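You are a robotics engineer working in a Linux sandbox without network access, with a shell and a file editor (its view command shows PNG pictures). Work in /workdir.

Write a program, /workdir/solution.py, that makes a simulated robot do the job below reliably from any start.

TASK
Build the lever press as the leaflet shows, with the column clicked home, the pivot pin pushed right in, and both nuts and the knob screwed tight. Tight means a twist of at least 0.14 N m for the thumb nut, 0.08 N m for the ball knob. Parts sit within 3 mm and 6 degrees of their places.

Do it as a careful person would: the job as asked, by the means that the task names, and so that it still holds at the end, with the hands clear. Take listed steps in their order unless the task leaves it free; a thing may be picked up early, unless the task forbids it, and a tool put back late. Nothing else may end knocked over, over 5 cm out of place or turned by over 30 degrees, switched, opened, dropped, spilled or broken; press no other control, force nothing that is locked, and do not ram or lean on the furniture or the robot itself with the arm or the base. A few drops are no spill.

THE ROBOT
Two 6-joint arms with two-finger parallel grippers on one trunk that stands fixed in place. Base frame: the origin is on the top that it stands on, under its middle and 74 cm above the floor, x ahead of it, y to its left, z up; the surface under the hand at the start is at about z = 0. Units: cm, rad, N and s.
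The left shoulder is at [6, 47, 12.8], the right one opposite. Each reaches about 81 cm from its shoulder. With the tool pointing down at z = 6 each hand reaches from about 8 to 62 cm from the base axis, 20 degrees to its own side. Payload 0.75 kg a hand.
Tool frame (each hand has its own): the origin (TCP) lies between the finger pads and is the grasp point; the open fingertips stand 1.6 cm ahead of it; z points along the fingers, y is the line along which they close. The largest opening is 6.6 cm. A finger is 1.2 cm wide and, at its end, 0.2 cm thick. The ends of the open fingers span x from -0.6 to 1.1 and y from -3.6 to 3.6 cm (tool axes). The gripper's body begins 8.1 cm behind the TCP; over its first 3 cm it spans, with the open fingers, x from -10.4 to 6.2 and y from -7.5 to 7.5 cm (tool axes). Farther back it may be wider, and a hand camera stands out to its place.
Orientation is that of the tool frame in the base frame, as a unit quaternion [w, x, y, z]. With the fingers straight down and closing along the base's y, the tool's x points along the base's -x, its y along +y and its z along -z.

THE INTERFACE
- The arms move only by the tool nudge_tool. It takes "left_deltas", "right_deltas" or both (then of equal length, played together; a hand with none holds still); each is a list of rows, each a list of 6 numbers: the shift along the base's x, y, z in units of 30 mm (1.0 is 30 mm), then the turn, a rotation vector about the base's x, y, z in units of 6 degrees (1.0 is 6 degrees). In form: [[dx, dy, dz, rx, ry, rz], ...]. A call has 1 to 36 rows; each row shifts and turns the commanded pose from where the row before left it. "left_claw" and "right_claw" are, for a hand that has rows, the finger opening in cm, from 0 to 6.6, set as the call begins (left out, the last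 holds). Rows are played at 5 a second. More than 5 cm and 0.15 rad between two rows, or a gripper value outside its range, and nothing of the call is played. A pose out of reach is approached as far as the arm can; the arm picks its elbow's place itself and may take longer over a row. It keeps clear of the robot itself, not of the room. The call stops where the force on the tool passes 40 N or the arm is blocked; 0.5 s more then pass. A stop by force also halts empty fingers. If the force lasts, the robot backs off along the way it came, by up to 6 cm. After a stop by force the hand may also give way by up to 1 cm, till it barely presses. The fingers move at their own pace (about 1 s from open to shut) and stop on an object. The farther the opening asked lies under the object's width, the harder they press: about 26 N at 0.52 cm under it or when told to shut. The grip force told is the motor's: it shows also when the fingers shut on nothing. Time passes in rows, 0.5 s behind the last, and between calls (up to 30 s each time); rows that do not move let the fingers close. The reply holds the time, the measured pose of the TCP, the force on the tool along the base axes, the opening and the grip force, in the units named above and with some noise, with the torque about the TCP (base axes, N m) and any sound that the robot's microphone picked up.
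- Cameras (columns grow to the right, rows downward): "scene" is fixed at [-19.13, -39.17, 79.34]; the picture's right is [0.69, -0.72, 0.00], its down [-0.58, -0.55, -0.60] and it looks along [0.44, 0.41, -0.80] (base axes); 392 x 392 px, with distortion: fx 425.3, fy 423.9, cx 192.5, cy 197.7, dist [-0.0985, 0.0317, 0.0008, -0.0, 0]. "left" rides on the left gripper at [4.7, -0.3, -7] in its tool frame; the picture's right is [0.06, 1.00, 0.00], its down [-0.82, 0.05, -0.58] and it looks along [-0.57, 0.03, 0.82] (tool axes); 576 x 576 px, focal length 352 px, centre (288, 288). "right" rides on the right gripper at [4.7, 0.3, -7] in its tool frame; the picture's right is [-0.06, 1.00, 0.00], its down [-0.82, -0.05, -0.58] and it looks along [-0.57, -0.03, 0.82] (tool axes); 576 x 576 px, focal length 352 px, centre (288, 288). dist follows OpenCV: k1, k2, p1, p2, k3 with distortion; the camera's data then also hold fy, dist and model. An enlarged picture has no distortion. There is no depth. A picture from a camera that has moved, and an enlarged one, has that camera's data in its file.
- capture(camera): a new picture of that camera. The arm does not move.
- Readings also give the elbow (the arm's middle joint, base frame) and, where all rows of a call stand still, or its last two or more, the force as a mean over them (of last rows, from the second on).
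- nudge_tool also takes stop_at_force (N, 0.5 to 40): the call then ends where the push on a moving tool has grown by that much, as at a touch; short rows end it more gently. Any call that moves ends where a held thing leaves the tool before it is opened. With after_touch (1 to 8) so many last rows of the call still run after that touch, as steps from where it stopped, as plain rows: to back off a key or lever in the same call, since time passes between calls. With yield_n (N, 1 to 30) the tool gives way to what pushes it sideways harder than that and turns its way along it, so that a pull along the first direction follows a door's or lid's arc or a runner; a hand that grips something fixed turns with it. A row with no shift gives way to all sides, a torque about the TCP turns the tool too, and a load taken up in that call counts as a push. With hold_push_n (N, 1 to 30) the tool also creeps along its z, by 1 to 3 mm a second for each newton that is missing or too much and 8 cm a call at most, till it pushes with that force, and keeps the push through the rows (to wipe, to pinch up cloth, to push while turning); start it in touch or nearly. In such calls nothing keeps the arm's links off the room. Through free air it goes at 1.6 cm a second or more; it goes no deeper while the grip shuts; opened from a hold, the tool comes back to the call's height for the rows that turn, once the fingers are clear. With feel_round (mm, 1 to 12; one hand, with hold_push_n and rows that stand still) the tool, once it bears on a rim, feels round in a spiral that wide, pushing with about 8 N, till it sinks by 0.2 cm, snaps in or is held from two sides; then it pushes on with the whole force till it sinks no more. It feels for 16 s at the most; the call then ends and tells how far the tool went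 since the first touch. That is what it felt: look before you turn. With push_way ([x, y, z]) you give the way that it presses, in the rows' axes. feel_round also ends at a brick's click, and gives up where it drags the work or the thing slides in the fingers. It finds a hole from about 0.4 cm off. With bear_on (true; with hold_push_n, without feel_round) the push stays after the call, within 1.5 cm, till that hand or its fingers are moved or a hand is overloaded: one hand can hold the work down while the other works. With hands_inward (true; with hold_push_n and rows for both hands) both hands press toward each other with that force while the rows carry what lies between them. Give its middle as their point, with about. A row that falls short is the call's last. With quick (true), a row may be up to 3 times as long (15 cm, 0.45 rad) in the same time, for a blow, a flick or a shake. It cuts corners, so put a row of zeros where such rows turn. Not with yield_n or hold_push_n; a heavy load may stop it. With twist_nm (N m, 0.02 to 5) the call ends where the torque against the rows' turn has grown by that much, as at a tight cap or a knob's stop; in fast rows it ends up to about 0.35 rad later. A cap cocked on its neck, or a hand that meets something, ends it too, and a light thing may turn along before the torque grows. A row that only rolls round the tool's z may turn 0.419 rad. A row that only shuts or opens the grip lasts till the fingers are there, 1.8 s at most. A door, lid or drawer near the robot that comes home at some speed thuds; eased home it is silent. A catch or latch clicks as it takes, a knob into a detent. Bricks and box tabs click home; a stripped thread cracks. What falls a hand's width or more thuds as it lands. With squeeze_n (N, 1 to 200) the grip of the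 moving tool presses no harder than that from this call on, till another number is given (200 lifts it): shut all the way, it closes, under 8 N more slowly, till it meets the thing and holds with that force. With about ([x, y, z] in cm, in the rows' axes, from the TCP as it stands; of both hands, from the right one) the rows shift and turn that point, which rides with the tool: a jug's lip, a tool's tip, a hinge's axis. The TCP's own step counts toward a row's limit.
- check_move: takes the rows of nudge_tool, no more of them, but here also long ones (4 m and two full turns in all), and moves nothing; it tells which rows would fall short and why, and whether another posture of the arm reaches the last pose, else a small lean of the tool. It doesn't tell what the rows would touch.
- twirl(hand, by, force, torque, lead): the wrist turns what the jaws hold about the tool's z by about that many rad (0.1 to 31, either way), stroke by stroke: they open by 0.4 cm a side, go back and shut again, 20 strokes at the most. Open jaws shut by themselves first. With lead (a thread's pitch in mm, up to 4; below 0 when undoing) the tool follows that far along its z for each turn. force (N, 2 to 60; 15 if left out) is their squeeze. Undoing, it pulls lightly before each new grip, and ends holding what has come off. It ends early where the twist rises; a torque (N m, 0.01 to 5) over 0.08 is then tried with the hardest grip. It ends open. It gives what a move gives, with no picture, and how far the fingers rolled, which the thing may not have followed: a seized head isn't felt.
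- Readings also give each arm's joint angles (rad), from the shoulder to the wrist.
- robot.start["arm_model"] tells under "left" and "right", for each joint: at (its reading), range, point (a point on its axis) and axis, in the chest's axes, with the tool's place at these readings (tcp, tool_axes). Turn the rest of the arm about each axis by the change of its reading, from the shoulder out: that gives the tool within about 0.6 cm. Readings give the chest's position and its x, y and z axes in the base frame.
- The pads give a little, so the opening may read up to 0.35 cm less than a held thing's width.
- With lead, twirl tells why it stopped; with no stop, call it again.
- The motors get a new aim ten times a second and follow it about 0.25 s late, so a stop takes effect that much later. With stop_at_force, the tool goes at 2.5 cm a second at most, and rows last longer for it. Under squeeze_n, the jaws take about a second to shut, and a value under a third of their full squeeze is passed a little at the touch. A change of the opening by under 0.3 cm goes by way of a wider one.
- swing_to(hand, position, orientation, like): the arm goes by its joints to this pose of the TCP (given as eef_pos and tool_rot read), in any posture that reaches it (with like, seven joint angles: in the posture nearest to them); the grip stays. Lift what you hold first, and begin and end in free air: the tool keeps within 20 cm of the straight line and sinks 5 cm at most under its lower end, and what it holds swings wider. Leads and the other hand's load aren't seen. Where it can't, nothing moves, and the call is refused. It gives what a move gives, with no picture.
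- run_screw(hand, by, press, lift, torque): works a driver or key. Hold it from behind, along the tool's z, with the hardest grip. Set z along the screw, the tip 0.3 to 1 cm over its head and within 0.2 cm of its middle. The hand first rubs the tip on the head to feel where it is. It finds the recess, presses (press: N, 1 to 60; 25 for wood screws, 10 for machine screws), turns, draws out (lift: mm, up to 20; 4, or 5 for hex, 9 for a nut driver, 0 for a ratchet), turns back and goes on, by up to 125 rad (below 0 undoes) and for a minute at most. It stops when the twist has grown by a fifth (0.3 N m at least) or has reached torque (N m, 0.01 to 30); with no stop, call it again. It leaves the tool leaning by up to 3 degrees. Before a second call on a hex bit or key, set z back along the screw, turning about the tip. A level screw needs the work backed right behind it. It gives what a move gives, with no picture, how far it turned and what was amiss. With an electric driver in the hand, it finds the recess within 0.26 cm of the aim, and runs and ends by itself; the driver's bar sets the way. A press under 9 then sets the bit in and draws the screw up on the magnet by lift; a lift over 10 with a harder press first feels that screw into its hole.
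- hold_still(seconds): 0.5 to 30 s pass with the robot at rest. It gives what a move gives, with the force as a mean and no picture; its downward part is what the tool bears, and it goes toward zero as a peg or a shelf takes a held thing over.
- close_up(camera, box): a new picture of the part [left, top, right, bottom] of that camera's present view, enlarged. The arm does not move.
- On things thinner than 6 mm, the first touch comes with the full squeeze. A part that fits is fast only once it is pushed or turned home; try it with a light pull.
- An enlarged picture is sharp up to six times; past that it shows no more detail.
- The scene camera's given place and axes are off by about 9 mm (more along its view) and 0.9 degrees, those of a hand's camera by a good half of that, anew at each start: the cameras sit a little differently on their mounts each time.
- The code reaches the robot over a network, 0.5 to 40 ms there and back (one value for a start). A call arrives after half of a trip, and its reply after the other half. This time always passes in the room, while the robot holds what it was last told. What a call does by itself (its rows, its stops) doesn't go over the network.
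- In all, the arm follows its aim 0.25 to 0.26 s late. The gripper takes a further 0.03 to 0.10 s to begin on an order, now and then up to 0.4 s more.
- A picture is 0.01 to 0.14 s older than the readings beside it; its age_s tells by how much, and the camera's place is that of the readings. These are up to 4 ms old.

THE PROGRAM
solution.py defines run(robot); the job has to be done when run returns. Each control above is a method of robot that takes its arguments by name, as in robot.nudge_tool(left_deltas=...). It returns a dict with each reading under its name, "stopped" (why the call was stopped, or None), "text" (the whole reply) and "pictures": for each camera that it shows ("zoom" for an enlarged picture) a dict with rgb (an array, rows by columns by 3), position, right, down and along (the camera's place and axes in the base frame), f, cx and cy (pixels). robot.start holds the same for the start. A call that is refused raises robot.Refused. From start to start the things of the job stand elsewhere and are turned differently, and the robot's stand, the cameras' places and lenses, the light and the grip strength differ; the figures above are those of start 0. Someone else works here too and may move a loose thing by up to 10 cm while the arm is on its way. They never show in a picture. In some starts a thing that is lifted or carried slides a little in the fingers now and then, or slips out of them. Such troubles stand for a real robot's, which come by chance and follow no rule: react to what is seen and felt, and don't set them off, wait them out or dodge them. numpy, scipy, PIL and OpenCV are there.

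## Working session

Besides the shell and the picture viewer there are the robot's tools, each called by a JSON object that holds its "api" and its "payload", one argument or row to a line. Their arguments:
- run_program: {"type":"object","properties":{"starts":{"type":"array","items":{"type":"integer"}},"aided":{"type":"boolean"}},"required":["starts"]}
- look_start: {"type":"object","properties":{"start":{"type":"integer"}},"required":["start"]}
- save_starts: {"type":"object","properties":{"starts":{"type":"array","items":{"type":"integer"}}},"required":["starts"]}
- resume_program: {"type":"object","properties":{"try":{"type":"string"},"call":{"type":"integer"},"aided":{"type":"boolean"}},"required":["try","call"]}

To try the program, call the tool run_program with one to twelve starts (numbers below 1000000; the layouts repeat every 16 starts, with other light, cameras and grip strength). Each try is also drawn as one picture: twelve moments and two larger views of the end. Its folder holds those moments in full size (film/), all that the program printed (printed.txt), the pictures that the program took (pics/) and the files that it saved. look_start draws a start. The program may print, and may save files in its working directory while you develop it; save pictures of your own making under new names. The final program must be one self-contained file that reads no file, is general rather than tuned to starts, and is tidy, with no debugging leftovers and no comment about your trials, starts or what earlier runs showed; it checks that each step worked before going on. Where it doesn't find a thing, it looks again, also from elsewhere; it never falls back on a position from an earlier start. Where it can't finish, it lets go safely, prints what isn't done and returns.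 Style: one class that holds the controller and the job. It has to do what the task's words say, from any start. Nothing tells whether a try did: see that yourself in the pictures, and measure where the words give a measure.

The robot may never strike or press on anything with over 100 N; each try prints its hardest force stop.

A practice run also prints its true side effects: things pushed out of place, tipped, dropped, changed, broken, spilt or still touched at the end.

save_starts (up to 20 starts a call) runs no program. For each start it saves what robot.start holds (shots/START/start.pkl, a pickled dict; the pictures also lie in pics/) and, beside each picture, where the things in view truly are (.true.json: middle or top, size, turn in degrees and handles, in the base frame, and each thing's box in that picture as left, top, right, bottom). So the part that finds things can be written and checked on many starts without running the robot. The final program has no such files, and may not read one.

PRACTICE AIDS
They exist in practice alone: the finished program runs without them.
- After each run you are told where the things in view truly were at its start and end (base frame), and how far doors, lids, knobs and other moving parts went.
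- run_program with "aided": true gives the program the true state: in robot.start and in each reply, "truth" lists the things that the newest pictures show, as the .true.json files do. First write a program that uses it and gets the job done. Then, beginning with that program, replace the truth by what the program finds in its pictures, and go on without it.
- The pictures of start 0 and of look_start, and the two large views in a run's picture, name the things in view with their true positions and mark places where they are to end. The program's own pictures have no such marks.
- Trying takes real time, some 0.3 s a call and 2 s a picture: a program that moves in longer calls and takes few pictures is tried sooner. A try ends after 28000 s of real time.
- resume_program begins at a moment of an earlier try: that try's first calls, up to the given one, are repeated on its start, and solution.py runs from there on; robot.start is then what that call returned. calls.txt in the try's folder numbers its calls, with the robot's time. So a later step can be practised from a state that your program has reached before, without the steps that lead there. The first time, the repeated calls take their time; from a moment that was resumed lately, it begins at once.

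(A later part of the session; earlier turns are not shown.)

```bash
cd /workdir && cat src/c_vision.py src/d_arm.py
```

```text
# ---------------------------------------------------------------- fitting models to pictures

def lens_of(picture):
    return Bag(f=picture["f"], centre=np.array([picture["cx"], picture["cy"]]) - 0.5, size=np.array(np.shape(picture["rgb"])[1::-1]))


@lru_cache(maxsize=10)
def blurred(view, sigma):
    """The smoothed brightness and colour channels in which edges are sought."""
    logs = cv2.LUT(view.rgb, np.log(np.arange(20, 276, dtype=np.float32)))
    return cv2.GaussianBlur(cv2.transform(logs, np.array([[0.3, 0.5, 0.2], [0.8, -0.8, 0], [0.3, 0.3, -0.6]])), (0, 0), sigma)


def project(view, points):
    return view.centre + view.f * points[..., :2] / np.maximum(points[..., 2:], 0.1)


def rays(view, pixels):
    flat = (np.asarray(pixels, float) - view.centre) / view.f
    return np.concatenate([flat, np.ones_like(flat[..., :1])], -1)


def sample(image, pixels):
    pixels = np.asarray(pixels, np.float32)
    return cv2.remap(image, pixels[..., 0], pixels[..., 1], cv2.INTER_LINEAR, borderMode=cv2.BORDER_REPLICATE)


def screened(points, screens):
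    """Which points (camera frame) lie behind one of the screens, each a shape with its pose."""
    result = np.zeros(len(points), bool)
    ways = unit(points)
    for shape, pose in screens:
        middle = carry(pose, shape.middle)
        near = ~result & (norm(np.cross(ways, middle), axis=1) < shape.radius)
        if near.any():
            back = inv(pose)
            result[near] = hides(shape, carry(back, points[near]), back[:3, 3])
    return result


def outline(view, shape, pose, screens=(), most=500):
    """The model's edge points that show in the picture, with their directions and weights."""
    eye = inv(pose)[:3, 3]
    if shape.ball:
        middle, radius = shape.ball
        way, distance = unit(eye - middle), norm(eye - middle)
        ring = lathe(0, 0, (0, 1), sides=72) @ rot(swing(Z, way)).T
        points = middle + way * radius ** 2 / distance + ring * radius * np.sqrt(max(1 - (radius / distance) ** 2, 0.01))
        along, weight, rim = np.cross(way, ring), np.full(72, radius * PI / 36), np.ones(72, bool)
        keep = points[:, 2] > 0
    else:
        edges = shape.edges
        rim = ((eye - edges[:, :3]) * edges[:, 6:9]).sum(1) * ((eye - edges[:, :3]) * edges[:, 9:12]).sum(1) < 0
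        points, along, weight = edges[:, :3], edges[:, 3:6], np.where(rim, 1, edges[:, 15]) * edges[:, 16]
        keep = weight > 0
        screens = [(shape, pose), *screens]
    seen = carry(pose, points)
    pixels = project(view, seen)
    keep = np.flatnonzero(keep & (seen[:, 2] > 1) & ((pixels > 3) & (pixels < view.size - 4)).all(1))
    stride = len(keep) // (2 * most) + 1
    keep = keep[::stride]
    keep = keep[~screened(seen[keep], screens)]
    slant = norm(np.cross(unit(points[keep] - eye), along[keep]), axis=1)
    return Bag(points=points[keep], along=along[keep], weight=weight[keep] * slant * stride, rim=rim[keep])


def trace(view, line, pose):
    """Pixels and normals of an outline, and how a twist of the model moves it along the normals."""
    points, along = carry(pose, line.points), line.along @ pose[:3, :3].T
    flat = points[:, :2] / points[:, 2:]
    normals = unit(along[:, :2] - flat * along[:, 2:])[:, ::-1] * [1, -1]
    shift = np.column_stack([normals, -(normals * flat).sum(1)]) * view.f / points[:, 2:] @ pose[:3, :3]
    return project(view, points), normals, np.hstack([shift, np.cross(line.points, shift)])


def saturate(contrast):
    return contrast ** 2 / (contrast ** 2 + 0.035 ** 2) * (0.7 + 0.3 * contrast / (contrast + 0.15))


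def edge_candidates(view, pixels, normals, reach, sigma):
    """Offsets and strengths of the best edges along each normal."""
    offsets = np.arange(-reach - 2, reach + 3, dtype=float)
    lines = pixels[:, None] + offsets[:, None] * normals[:, None]
    beside = normals[:, None, ::-1] * [1, -1] * sigma * 1.5
    profile = sum(sample(blurred(view, sigma), lines + k * beside) for k in (-1, 0, 1)) / 3
    slope = norm(profile[:, 2:] - profile[:, :-2], axis=2) * 1.25 * np.hypot(sigma, 1)
    before, here, after = slope[:, :-2], slope[:, 1:-1], slope[:, 2:]
    peak = np.where((here > before) & (here >= after), here, 0)
    place = offsets[2:-2] + np.clip(0.5 * (after - before) / np.maximum(2 * here - before - after, 1e-9), -0.5, 0.5)
    best = np.argsort(-peak, axis=1)[:, :5]
    return np.take_along_axis(place, best, 1), saturate(np.take_along_axis(peak, best, 1))


def edge_maps(view, low, high, shrink):
    """Edge strength in eight directions over a window of the picture, one cell per `shrink` pixels."""
    grid = np.stack(np.meshgrid(np.arange(low[0] - 1, high[0] + 1), np.arange(low[1] - 1, high[1] + 1)), -1) * shrink
    sigma = round(0.3 + 0.45 * shrink, 1)
    patch = sample(blurred(view, sigma), grid)
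    gain = 1.25 * np.hypot(sigma, 1) / shrink
    dx, dy = (patch[1:-1, 2:] - patch[1:-1, :-2]) * gain, (patch[2:, 1:-1] - patch[:-2, 1:-1]) * gain
    xx, xy, yy = (dx * dx).sum(2), (dx * dy).sum(2), (dy * dy).sum(2)
    strength = saturate(np.sqrt(xx + yy))
    maps = []
    for angle in np.arange(8) * PI / 8:
        c, s = np.cos(angle), np.sin(angle)
        maps.append(strength * (((c * c * xx + 2 * c * s * xy + s * s * yy) / (xx + yy + 1e-9)) ** 4 - 0.15))
    return np.array(maps, np.float32)


def slide(view, shape, poses, reach, screens=(), count=3):
    """Slides each pose's outline over the picture by up to `reach` cm and returns the best matches."""
    distance = carry(poses[0], shape.middle)[2]
    scale = view.f / distance
    shrink = max(1, round(max(scale * reach / 24, scale * shape.radius / 70)))
    cells = int(scale * reach / shrink) + 1
    traces = []
    for pose in poses:
        line = outline(view, shape, pose, screens, 130)
        if len(line.points) > 8:
            pixels, normals, _ = trace(view, line, pose)
            bins = np.round(np.arctan2(normals[:, 1], normals[:, 0]) * 8 / PI).astype(int) % 8
            traces.append((pose, np.round(pixels / shrink).astype(int), bins, line.weight / line.weight.sum()))
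    if not traces:
        return []
    every = np.vstack([t[1] for t in traces])
    low = every.min(0) - cells
    maps = edge_maps(view, low, every.max(0) + cells + 1, shrink)
    windows = np.lib.stride_tricks.sliding_window_view(maps, (2 * cells + 1,) * 2, (1, 2))
    found = []
    for pose, pixels, bins, weight in traces:
        corner = pixels - cells - low
        score = np.tensordot(weight.astype(np.float32), windows[bins, corner[:, 1], corner[:, 0]], 1)
        peaks = np.argwhere(score == cv2.dilate(score, np.ones((5, 5))))
        middle = carry(pose, shape.middle)
        for row, column in peaks[np.argsort(-score[tuple(peaks.T)])[:count]]:
            offset = np.array([column - cells, row - cells, 0]) * shrink * middle[2] / view.f
            found.append((score[row, column], frame(offset) @ pose))
    return [pose for _, pose in sorted(found, key=lambda f: -f[0])[:count]]


def snap(view, shape, pose, spread, screens=(), reach=0.3, anchor=None):
    """Pulls a model onto the edges within `reach` cm; `spread` (sigmas or a covariance) ties it to `anchor`."""
    anchor = pose if anchor is None else anchor
    spread = np.asarray(spread, float)
    tie = np.linalg.inv(spread) if spread.ndim == 2 else np.diag(spread ** -2)
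    scale = view.f / max(carry(pose, shape.middle)[2], 3)
    fine = np.hypot(0.6, 0.012 * scale)
    widths = np.geomspace(max(reach * scale / 2, 1.5 * fine), fine, 9)
    for stage in (widths[:3], widths[3:6], widths[6:]):
        line = outline(view, shape, pose, screens)
        if len(line.points) < 8:
            return Bag(pose=pose, information=np.zeros((6, 6)), score=0.0, length=0.0)
        pixels, normals, jacobian = trace(view, line, pose)
        places, strengths = edge_candidates(view, pixels, normals, int(2.5 * stage[0]) + 2, 1.6 if scale > 70 else 0.8)
        base, change = twist_of(inv(anchor) @ pose), np.zeros(6)
        for width in np.repeat(stage, 3):
            odds = strengths * np.exp(-0.5 * ((places - (jacobian @ change)[:, None]) / width) ** 2)
            share = odds * strengths / (odds.sum(1, keepdims=True) + 0.1) * line.weight[:, None] * 2 / (width * fine)
            information = jacobian.T * share.sum(1) @ jacobian
            change = np.linalg.solve(information + tie, jacobian.T @ (share * places).sum(1) - tie @ base)
        pose = pose @ step(change)
    miss = places - (jacobian @ change)[:, None]
    odds = strengths * np.exp(-0.5 * (miss / (1.5 * fine)) ** 2)
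    return Bag(pose=pose, information=information, score=odds.max(1) @ line.weight / line.weight.sum(),
               length=line.weight.sum(), checked=False)


def tempered(fit):
    """A fit's information, allowing for small faults of the model."""
    eye = inv(fit.pose)[:3, 3]
    faults = np.diag([0.02] * 3 + [0.006] * 3) ** 2
    faults[:3, :3] += np.outer(eye, eye) * 0.008 ** 2
    return np.linalg.solve(np.eye(6) + fit.information @ faults, fit.information)


def level_spread(pose, shift, spin, lean=0.0):
    """The covariance of a thing that may slide and spin on the level, and lean."""
    up = np.outer(pose[2, :3], pose[2, :3])
    return np.block([[(np.eye(3) - up) * shift ** 2 + up * (0.01 + 8 * lean) ** 2, 0 * up],
                     [0 * up, np.eye(3) * (0.002 + lean) ** 2 + up * spin ** 2]])


def along_ray(pose, point, eye, height):
    """Shifts a pose along the line of sight until one of its points is at that height."""
    way = carry(pose, point) - eye
    return frame(way * ((height - eye[2]) / min(way[2], -0.1) - 1)) @ pose


def grounded(shape, pose, down, eye):
    """The nearest pose that rests on the table and looks the same from the eye."""
    axes = rot(swing(pose[:3, :3] @ down, -Z)) @ pose[:3, :3]
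    level = frame(carry(pose, shape.middle) - axes @ shape.middle, axes)
    return along_ray(level, shape.middle, eye, ((shape.corners - shape.middle) @ down).max())


def half_turned(shape, pose):
    middle = carry(pose, shape.middle)
    return frame(middle, rot(Z * PI)) @ frame(-middle) @ pose


def flat_side(balls):
    """The way that the knob's flat faces, given views with the ball's middle in each: where its dark hole shows,
    or where a cap is missing from its outline. If neither shows, the knob stands on it."""
    ways = unit(np.random.default_rng(0).normal(size=(4000, 3)))
    score = np.zeros(len(ways))
    for view, middle in balls:
        local, light = ways @ view.eye[:3, :3], blurred(view, 0.8)[..., 0]
        facing, across = -local @ unit(middle), unit(np.cross(local, middle))
        ring = lathe(0, 0, (0, 1), sides=12)[:, :2] @ np.stack([across, np.cross(local, across)], 1)
        hole, face = (sample(light, project(view, middle + 1.22 * local[:, None] + radius * ring)) for radius in (0.3, 0.62))
        score += (facing > 0.25) * (np.clip(np.quantile(face, 0.25, axis=1) - hole.mean(1), -0.1, 0.6) - 0.12)
        within, cap, beyond = sample(light, project(view, middle + local[:, None] * [[1.1], [1.35], [1.65]])).T
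        score += (abs(facing - 0.08) < 0.2) * np.clip(0.3 * (abs(cap - within) - abs(cap - beyond)) - 0.05, -0.2, 0.2)
    return unit(ways[np.argsort(score)[-3:]].sum(0)) if score.max() > 0.13 else -Z


def silhouettes(view, bodies):
    """A mask of the bodies, which are given in the camera's frame."""
    mask = np.zeros(view.size[::-1], np.uint8)
    for shape, pose in bodies:
        for solid in shape.solids:
            points = carry(pose, solid)
            front, behind = points[points[:, 2] > 1], points[points[:, 2] <= 1]
            if len(front):
                cuts = [front + (point - front) * (front[:, 2:] - 1) / (front[:, 2:] - point[2]) for point in behind]
                cv2.fillConvexPoly(mask, cv2.convexHull(project(view, np.vstack([front, *cuts])).astype(np.int32)), 1)
    return mask


def coloured(values, colour):
    """Which channel values, taken relative to the table's, have that colour."""
    depth, hue = norm(values[..., 1:], axis=-1), np.arctan2(values[..., 2], values[..., 1]) / DEG % 360
    if colour == "steel":
        return depth < 0.15
    if colour == "dark":
        return (depth < 0.17) & (values[..., 0] < -0.3)
    low, high, least = {"red": (5, 36, 0.2), "wood": (46, 64, 0.18), "yellow": (62, 88, 0.22),
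                        "green": (155, 200, 0.1), "blue": (225, 262, 0.17)}[colour]
    return (hue > low) & (hue < high) & (depth > least)


def blobs(view, table, colour, free):
    """Middles and areas (pixels) of the patches of that colour within a mask; grey things show by their edges."""
    values = blurred(view, 0.8) - table
    mask = coloured(values, colour) & free
    if colour in ("steel", "dark"):
        sharp = abs(values[..., 0] - cv2.GaussianBlur(values[..., 0], (0, 0), 2.0))
        edgy = ((cv2.GaussianBlur(sharp, (0, 0), 1.0) > 0.016) & free).astype(np.uint8)
        mask &= cv2.morphologyEx(edgy, cv2.MORPH_CLOSE, np.ones((21, 21))) > 0
    mask = cv2.morphologyEx(mask.astype(np.uint8), cv2.MORPH_CLOSE, np.ones((5, 5)))
    _, _, stats, middles = cv2.connectedComponentsWithStats(mask)
    return middles[1:], stats[1:, cv2.CC_STAT_AREA]


# ---------------------------------------------------------------- the robot's body and kinematics

UPPER, FORE, HAND, CRANK = np.hypot(30, 5.95), 30.0, 19.99, np.arctan2(5.95, 30)
LOWEST = np.array([-2.9, -1.6, 0.62, -2.8, 0.3, -2.95])
HIGHEST = np.array([2.9, 1.15, 2.9, 2.8, 2.12, 2.95])
STRETCHED = 0.85
MIDDLE = np.array([0.9, 0.1, 1.5, 0, 1.5, 0])
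PACE = np.array([0.06, 0.05, 0.07, 0.09, 0.09, 0.11])
ARM_SPREAD = np.array([0.008, 0.008, 0.008, 0.04, 0.04, 0.04, *[0.006] * 6, 0.4, 0.25, 0.3, 0.005, 0.005])
MOUNT_SPREAD = np.array([0.3, 0.3, 0.75, 0.006, 0.006, 0.006])
SLACK = np.array([0.06, 0.06, 0.06, 0.003, 0.003, 0.003])
HOLD_SPREAD = np.array([0.1, 0.03, 0.1, 0.012, 0.03, 0.012])
FOLLOW_SPREAD = np.array([0.06, 0.06, 0.06, 0.005, 0.005, 0.008])
STIFFNESS = np.array([120, 130, 550, 60, 150, 30]) * 145
PAD = np.array([0.3, 0, 1.0])

FINGERS = [make_shape([np.array([(x, s * y, z) for z, xs, ys in [(1.6, (-0.1, 0.89), (0, 0.18)), (-5, (-2.45, 2.26), (0.644, 2.91))]
                                 for x in xs for y in ys])], spacing=0.2) for s in (-1, 1)]
CARRIAGE = make_shape([block(0.2, 0, 3.2, 1.6, -8.2, -5)], spacing=0.4)
PALM = make_shape([block(0, 0, 2.5, 7.6, -10.5, -8.1), block(4.5, 0, 1.9, 2.2, -12, -6.6),
                   block(-6.8, 0, 5, 3.2, -15, -9.5), block(0, 0, 4, 4, -24, -10)], spacing=0.4)
LINK = make_shape([block(0, 0, 4.5, 4.5, -3, 32)], spacing=0.8)
FOOT = make_shape([lathe(0, 0, (0, 11), (1, 11), sides=8) @ rot(Z * PI / 8), lathe(0, 0, (0, 7.6), (17, 7.6), sides=12),
                   block(-10.5, 0, 9, 4, 0, 5.2)], spacing=0.6)
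POST = make_shape([lathe(0, 0, (0, 5.6), (4.2, 5.6), (8, 4), (11.5, 3), sides=12),
                   np.vstack([lathe(0, 0, (11, 2.3), sides=8), lathe(-20, 0, (55, 2.5), sides=8)])], spacing=0.5)
TABLE = make_shape([block(27.5, 0, 44.5, 60, -10, 0)], spacing=10)
WORKTOP = Bag(solids=[square(27, 0, (0, 43, 60))])


def links(arm, joints):
    """Frames of the upper arm, the forearm and the tool, and the joints' axes."""
    waist = rot(Z * arm.side * joints[0])
    upper = frame(arm.shoulder, waist @ rot(Y * (joints[1] + CRANK)))
    fore = frame(carry(upper, Z * UPPER), waist @ rot(Y * (joints[1] + joints[2])))
    rolled = fore[:3, :3] @ rot(Z * arm.side * joints[3])
    hand = rolled @ rot(Y * joints[4]) @ rot(Z * arm.side * joints[5])
    tool = frame(carry(fore, Z * FORE) + hand[:, 2] * HAND, hand)
    axes = [arm.side * Z, waist[:, 1], waist[:, 1], arm.side * rolled[:, 2], rolled[:, 1], arm.side * hand[:, 2]]
    return upper, fore, tool, np.array(axes)


def forward(arm, joints):
    return links(arm, joints)[2]


def jacobian(arm, joints):
    """The tool's twist, in its own axes, for a turn of each joint."""
    _, fore, tool, axes = links(arm, joints)
    pivots = np.array([arm.shoulder] * 2 + [fore[:3, 3]] + [carry(fore, Z * FORE)] * 3)
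    return np.hstack([np.cross(axes, tool[:3, 3] - pivots) @ tool[:3, :3], axes @ tool[:3, :3]]).T


def backward(arm, tool):
    """Joint angles for a tool pose, with the elbow up."""
    wrist = carry(tool, -Z * HAND) - arm.shoulder
    bend = np.arccos(np.clip((wrist @ wrist - UPPER ** 2 - FORE ** 2) / (2 * UPPER * FORE), -1, 1))
    waist = np.arctan2(wrist[1], wrist[0])
    lean = np.arctan2(norm(wrist[:2]), wrist[2]) - np.arctan2(FORE * np.sin(bend), UPPER + FORE * np.cos(bend))
    hand = (rot(Z * waist) @ rot(Y * (lean + bend))).T @ tool[:3, :3]
    return np.array([arm.side * waist, lean - CRANK, bend + CRANK, arm.side * np.arctan2(hand[1, 2], hand[0, 2]),
                     np.arccos(np.clip(hand[2, 2], -1, 1)), arm.side * np.arctan2(hand[2, 1], -hand[2, 0])])


def stand(arm):
    """How the arm's foot is truly shifted and tilted. The errors are joint offsets, joint gains, shift and tilt."""
    return frame(arm.shoulder + arm.errors[12:15], rot([*arm.errors[15:17], 0])) @ frame(-arm.shoulder)


def true_joints(arm, joints):
    return joints + arm.errors[:6] + arm.errors[6:12] * (joints - MIDDLE)


def tool_at(arm, joints):
    """Where the tool truly is at these joint readings."""
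    return stand(arm) @ forward(arm, true_joints(arm, joints))


def joints_for(arm, tool):
    """The joint readings that truly bring the tool to this pose."""
    return (backward(arm, inv(stand(arm)) @ tool) - arm.errors[:6] + arm.errors[6:12] * MIDDLE) / (1 + arm.errors[6:12])


def eye_jacobian(arm, joints):
    """The camera's twist, in its own axes, for a change of each error of the arm and of the mount."""
    turning = adjoint(inv(arm.mount)) @ jacobian(arm, true_joints(arm, joints))
    footing = adjoint(inv(tool_at(arm, joints) @ arm.mount) @ frame(arm.shoulder))[:, :5]
    return np.hstack([turning, turning * (joints - MIDDLE), footing, np.eye(6)])


def in_range(joints):
    return bool(np.all((joints > LOWEST) & (joints < HIGHEST)))


def strain(joints):
    """How near the joints come to their limits, in one posture or several. A stretched elbow counts most."""
    nearness = np.exp((LOWEST - joints) / 0.15) * [1, 1, 5, 1, 1, 1] + np.exp((joints - HIGHEST) / 0.15)
    return nearness.reshape(-1, 6).max(0).sum()


def finger_bodies(tool, opening):
    return [(finger, tool @ frame(Y * side * opening / 2)) for finger, side in zip(FINGERS, (-1, 1))]


def hand_bodies(tool, opening):
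    return [*finger_bodies(tool, opening), (PALM, tool),
            *((CARRIAGE, tool @ frame(Y * side * (opening / 2 + 1.6))) for side in (-1, 1))]


def arm_bodies(arm, joints, opening=None):
    tool = tool_at(arm, joints)
    load = [(arm.load.shape, tool @ arm.hold)] if arm.load else []
    return [*hand_bodies(tool, opening or arm.opening), (LINK, links(arm, joints)[1]), *load]


def off_table(tool, opening):
    """Whether the hand keeps off the table; the fingertips may just touch it."""
    return all(carry(pose, shape.corners)[:, 2].min() > (-0.15 if shape in FINGERS else 0.5)
               for shape, pose in hand_bodies(tool, opening))


def pivot(vector):
    """A turn about the middle of the pads."""
    return frame(PAD, rot(vector)) @ frame(-PAD)


@lru_cache
def holds(name):
    """Ways to hold a part. Each has the part's pose in the tool's frame and tells how the part can rest when held so."""
    entry, shape, found = KINDS[name], SHAPES[name], []
    rests = [resting(shape, down, 0, 0 * Z) for down in entry.rests]
    for rank, way in enumerate(entry.grips):
        for across in (way.across, -way.across)[:1 + (entry.turns == 1 or way.point[:2].any())]:
            for tilt in (0, 8, -8, 16, -16, *range(30, 181, 10), *range(-30, -180, -10)):
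                ahead = rot(across * tilt * DEG) @ (-X if across[2] else -Z)
                tool = frame(way.point, np.column_stack([np.cross(across, ahead), across, ahead]))
                tool, opening = tool @ frame(-PAD * [tilt != 0 or name not in TWISTS, 1, 1]), min(way.width + 1.5, 6.6)
                if not way.blind[0] < tilt < way.blind[1] and gaps(hand_bodies(tool, way.width + 0.6), [(shape, frame())]) > 0:
                    lies = {k for k, pose in enumerate(rests) if any(off_table(pose @ spin @ tool, opening) for spin in entry.spins)}
                    found.append(Bag(pose=inv(tool), width=way.width, opening=opening, tilt=tilt, rank=rank, lies=lies,
                                     askew=abs(abs(tilt) - way.tilt if across[2] else tilt - way.tilt)))
    return found


def polar_pose(arm, bearing, reach, height, lean=0, roll=0, bank=0):
    """A tool pose given round the shoulder; the angles are in degrees and the bearing grows toward the other arm."""
    outward = turn(Z * arm.side * bearing * DEG)
    attitude = turn(X * bank * DEG) @ turn(Y * (180 - lean) * DEG) @ turn(Z * arm.side * roll * DEG)
    return frame(arm.shoulder * [1, 1, 0]) @ outward @ frame([reach, 0, height]) @ attitude


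def drawn_in(arm, tool, height, reach):
    """Joint angles for the tool raised to that height and drawn within that reach, or nearer if it must be."""
    outward = (tool[:3, 3] - arm.shoulder) * [1, 1, 0]
    for radius in np.arange(min(reach, norm(outward)), 0, -1.0):
        joints = joints_for(arm, frame(unit(outward) * radius - outward + Z * max(height - tool[2, 3], 0)) @ tool)
        if joints[2] > STRETCHED:
            break
    return np.clip(joints, LOWEST, HIGHEST)


def joint_line(start, end, pace=1.0):
    count = int(np.max(abs(end - start) / PACE) / pace) + 1
    return list(np.linspace(start, end, count + 1)[1:])


def straight_line(arm, start, end, stride=1.2):
    """Joint angles along a straight move of the tool, about `stride` cm apart."""
    change = twist_of(inv(start) @ end)
    count = int(max(norm(change[:3]), 15 * norm(change[3:])) / stride) + 1
    return [joints_for(arm, start @ step(change * (k + 1) / count)) for k in range(count)]


def row_between(start, end):
    return np.array([*(end[:3, 3] - start[:3, 3]) / 3, *rotvec(end @ inv(start)) / (6 * DEG)])


def servo_lead(joints, sense):
    """How far each motor's aim must lie from its joint, against weight and friction, when moving in that sense."""
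    reach = UPPER * np.sin(joints[1] + CRANK) + FORE * np.sin(joints[1] + joints[2])
    weight = np.array([0, -0.63 * (reach - 8.5), -7, 0, 0, 0])
    friction = np.array([2, 4 + 0.28 * reach, 2, 2.5, 3, 1.5])
    return (weight + friction * sense) / 1000
```

```bash
cd /workdir && cat src/e_control.py
```

```text
# ---------------------------------------------------------------- the controller and the job

SEATED = 0.16
UNSEEN = frame((25, 0, 1000))
PARK = (30, 19, 27, -5)
SURVEY = [(62, 37, 25), (68, 38, 24, -5, -95), (64, 38, 24, 10, 95), (86, 29, 27, 0, -20), (125, 19, 27, -5),
          (95, 19, 27, -5), (65, 19, 27, -5), (42, 35, 26, 5, 15), (14, 36, 26, 5, -15), (0, 19, 27, -5), PARK]


class Setback(Exception):
    """A step did not work out and may be tried again."""


class Impasse(Setback):
    """A setback that trying again is unlikely to mend."""


class PressBuilder:
    def __init__(self, robot):
        self.robot, self.clicked, self.vacated = robot, False, []
        start = robot.start
        self.arms = [Bag(name=name, side=side, shoulder=np.add(start["arm_model"][name]["point"][1], start["chest position"]),
                         errors=np.zeros(17), sense=np.zeros(6), bias=np.zeros(6), drag=np.zeros(6), load=None, claw=6.6, exit=0 * Z)
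                     for name, side in (("left", -1), ("right", 1))]
        self.read(start)
        for arm in self.arms:
            arm.goal, arm.aim = arm.joints, forward(arm, arm.joints)
            picture = start["pictures"][arm.name]
            axes = rot(rotvec(np.column_stack([picture[key] for key in ("right", "down", "along")])))
            arm.mount = inv(arm.aim) @ frame(picture["position"], axes)
            arm.lens = lens_of(picture)
        self.things = [Bag(name=name, kind=entry, shape=SHAPES[name], seat=seat, pose=UNSEEN, host=None,
                           lost=True, near=False, worked=False, done=False, gap=np.inf, turned=0.0, tried=[])
                       for name, entry in KINDS.items() for seat in entry.places or [None]]
        self.parts = [thing for thing in self.things if thing.kind.host]
        self.named = {thing.name: thing for thing in self.things}
        for name, seat in IN_HOLDER.items():
            self.attach(self.named[name], self.named["holder"], seat)

    # ------------------------------------------------------------ moving the joints

    def ask(self, control, **arguments):
        """Calls the robot and listens for the column's catch."""
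        reply = getattr(self.robot, control)(**arguments)
        self.clicked |= any(sound in reply["text"].partition("heard")[2] for sound in ("snap", "click"))
        return reply

    def read(self, reply):
        """Takes in the readings; the TCP's place refines the coarser joint angles."""
        self.reply = reply
        for arm in self.arms:
            coarse = np.delete(reply[f"{arm.name}_joint angles"], 2)
            tool = forward(arm, coarse)
            lever = tool[:3, :3] @ jacobian(arm, coarse)[:3]
            miss = reply[f"{arm.name}_eef_pos"] - tool[:3, 3]
            arm.joints = coarse + lever.T @ np.linalg.solve(lever @ lever.T + 300 * np.eye(3), miss)
            arm.opening = reply[f"{arm.name}_width"]
            arm.tool = tool_at(arm, arm.joints)

    def play(self, arm, orders):
        """Sends the motors' aims as rows. Tells whether all of them were played."""
        rows = []
        for order in orders:
            aim, pieces = forward(arm, order), 2
            while pieces > 1:
                row = row_between(arm.aim, aim)
                rolling = max(norm(row[:3]), norm(np.cross(row[3:], aim[:3, 2]))) < 0.03
                pieces = int(max(norm(row[:3]), norm(row[3:])) / (3.9 if rolling else 1.4)) + 1
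                row = (row / pieces).round(2)
                rows.append(row.tolist())
                arm.aim = frame(arm.aim[:3, 3] + 3 * row[:3], rot(row[3:] * 6 * DEG) @ arm.aim[:3, :3])
        for first in range(0, len(rows), 36):
            self.read(self.ask("nudge_tool", **{f"{arm.name}_deltas": rows[first:first + 36], f"{arm.name}_claw": arm.claw}))
            if self.reply["stopped"]:
                lost = "left the tool" in self.reply["stopped"]
                arm.goal, arm.aim = arm.joints, forward(arm, arm.joints + servo_lead(arm.joints, 0) + arm.bias)
                self.aim_at(arm, arm.joints)
                if lost and arm.load:
                    raise Setback(f"the {arm.load.name} slipped out of the fingers")
                return False
        return True

    def aim_at(self, arm, joints):
        """Goes a short way by the joints, which lands more exactly than rows do and sets the motors' aim anew."""
        sense = np.clip((joints - arm.goal) / 0.004, -1, 1)
        aim = forward(arm, joints + servo_lead(joints, sense) + arm.bias + arm.drag * sense)
        quaternion = np.roll(Rotation.from_matrix(aim[:3, :3]).as_quat(), 1)
        try:
            self.read(self.ask("swing_to", hand=arm.name, position=aim[:3, 3].tolist(), orientation=quaternion.tolist(),
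                               like=np.insert(joints, 2, 0).tolist()))
        except self.robot.Refused as why:
            self.note("refused", why)
            return False
        arm.goal, arm.sense, arm.aim = joints, sense, aim
        return True

    def allowed(self, arm, path, alone=False):
        """Whether the robot would let the arm follow these joint angles, now or once the other arm has left it alone."""
        poses = [arm.aim] + [forward(arm, joints) for joints in path[::-(len(path) // 30 + 1)][::-1]]
        try:
            reply = self.ask("check_move", **{f"{arm.name}_deltas": [row_between(*two).tolist() for two in zip(poses, poses[1:])]})
        except self.robot.Refused:
            return False
        return "fall short" not in reply["text"] or alone and "other arm" in reply["text"]

    def drive(self, arm, path, free=True, force=(0, 0, 0)):
        """Follows joint angles, leading each motor by its sag and friction; in free air it learns these."""
        orders, stroke = [], np.ptp([arm.goal, *path], axis=0)
        for joints, push in zip(path, np.broadcast_to(force, (len(path), 3))):
            arm.goal, arm.sense = joints, np.clip(arm.sense + (joints - arm.goal) / 0.004, -1, 1)
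            press = push @ arm.tool[:3, :3] @ jacobian(arm, joints)[:3] / STIFFNESS
            orders.append(joints + servo_lead(joints, arm.sense) + arm.bias + arm.drag * arm.sense + press)
        start = arm.tool
        if not self.play(arm, orders + orders[-1:]) and free:
            if norm((arm.tool - start)[:3, 3]) < 1 or arm.joints[2] > 1.3:
                raise Setback(f"the {arm.name} arm was stopped on its way")
            # In a stretched arm the joints' friction alone can read as an overload.
            rest = path[np.argmin(norm(path - arm.joints, axis=1)):]
            self.drive(arm, [joints for a, b in zip([arm.joints, *rest], rest) for joints in joint_line(a, b, 0.3)])
        elif free:
            miss = np.clip(arm.goal - arm.joints, -0.03, 0.03) * (stroke > 0.009)
            arm.bias = arm.bias + 0.5 * miss
            arm.drag = np.clip(arm.drag + 0.2 * miss * arm.sense, -0.004, 0.008)

    def settle(self, arm, goal, point=PAD, within=(0.06, 0.15), back=Z, tries=8):
        """Brings a point of the tool within (sideways, upright) cm of its goal. The joints stick, so each try
        draws back and comes in afresh from the same side, with what the last one taught."""
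        start, end = joints_for(arm, frame(0.9 * back) @ goal), joints_for(arm, goal)
        away = start - np.where(end - start > -0.002, 0.016, -0.016) * [1, 0.5, 1, 1, 1, 1]
        for count in range(tries):
            miss, twist = carry(goal, point) - carry(arm.tool, point), rotvec(inv(goal) @ arm.tool)
            if max(norm(miss[:2]) / within[0], abs(miss[2]) / within[1], norm(twist) / 0.013) < 1 + 0.15 * count:
                break
            self.drive(arm, [start, away], free=False)
            if not self.aim_at(arm, end):
                self.drive(arm, joint_line(arm.goal, end, 0.2), free=False)
            arm.bias = arm.bias + (0.4 if count else 0.7) * np.clip(end - arm.joints, -0.015, 0.015)
        arm.sense = arm.sense * [0, 1, 1, 0, 1, 0]  # The joints that bear no weight would creep on.

    def glide(self, arm, goal, stride=0.8, free=True):
        """Moves the tool in a straight line."""
        self.drive(arm, straight_line(arm, tool_at(arm, arm.goal), goal, stride), free)

    def wiggle(self, arm, goal, way, push, sway=3.0, roll=0.02):
        """Pushes toward a pose with about that force (N), swaying and rolling a little so that nothing sticks."""
        joints, angles = joints_for(arm, goal), np.arange(16) * PI / 3
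        size = np.minimum(np.minimum(angles + 1, angles[::-1]) / 3, 1)
        circle = np.column_stack([np.cos(angles), np.sin(angles), 0 * angles]) * size[:, None] @ rot(swing(Z, way + 1e-6)).T
        arm.goal, arm.sense = joints, np.zeros(6)
        self.drive(arm, joints + np.outer(roll * size * np.sin(1.5 * angles), np.eye(6)[5]), free=False, force=sway * circle + push * way)

    def spin(self, arm, tool, roll):
        """Rolls the wrist to that angle, clockwise from behind, with the tool at that place. Gives the twist
        (N m) that the wrist then bears, from its torque and from how far it trails."""
        joints, start, end = joints_for(arm, tool), arm.goal[5], arm.side * roll
        path = [np.append(joints[:5], angle) for angle in np.linspace(start, end, int(abs(end - start) / 0.35) + 2)]
        arm.goal, arm.sense = path[0], np.zeros(6)
        self.drive(arm, path, free=False)
        torque = -np.dot(self.reply[f"{arm.name}_ft_torque"], arm.tool[:3, 2]) - 0.06
        return (torque + 14 * arm.side * (arm.goal - arm.joints)[5]) / 2

    def set_claw(self, arm, opening, rows=4):
        arm.claw = float(min(opening, 6.6))
        self.read(self.ask("nudge_tool", **{f"{arm.name}_deltas": [[0] * 6] * rows, f"{arm.name}_claw": arm.claw}))

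    def route(self, arm, goal):
        """The shortest of several ways to a tool pose, over or round things, that keeps clear of them; or None."""
        other, end = self.arms[arm is self.arms[0]], joints_for(arm, goal)
        obstacles = self.obstacles() + arm_bodies(other, other.joints)
        need = np.minimum(*(gaps(arm_bodies(arm, joints), obstacles, 3.0) for joints in (arm.joints, end))) - 0.3
        paths = []
        for height, reach in [(h, r) for r in (70, 36, 24) for h in (0, 10, 15, 20, 25, 29, 33)]:
            stops = [arm.goal, *(drawn_in(arm, tool, height, r) for tool, r in
                                 ((arm.tool, 70), (arm.tool, reach), (goal, reach), (goal, 70))), end]
            paths.append([joints for a, b in zip(stops, stops[1:]) for joints in joint_line(a, b)])
        best = Bag(room=-1.5, path=None)
        for path in sorted(paths, key=len):
            room = 0.0
            for joints in path:
                left = gaps(arm_bodies(arm, joints), obstacles, 3.0)
                room = min(room, np.where(left < np.minimum(need, 0.8), -9, left - need).min())
                if room <= best.room:
                    break
            if room > best.room and self.allowed(arm, path):
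                best = Bag(room=room, path=path)
                if room == 0:
                    break
        return best.path

    def travel(self, arm, goal):
        path = self.route(arm, goal)
        if path is None:
            raise Setback(f"the {arm.name} arm has no clear way")
        self.drive(arm, path)

    def rise(self, arm, height):
        """Lifts the hand by that much, or up to where it is clear of everything."""
        if arm.tool[2, 3] < 25:
            self.drive(arm, joint_line(arm.goal, drawn_in(arm, arm.tool, min(arm.tool[2, 3] + height, 26), 70), 0.5), free=False)

    def park(self, arm):
        goal = polar_pose(arm, *PARK)
        if norm(arm.tool[:3, 3] - goal[:3, 3]) > 5:
            self.travel(arm, goal)

    def make_way(self, arm):
        self.park(self.arms[arm is self.arms[0]])
```

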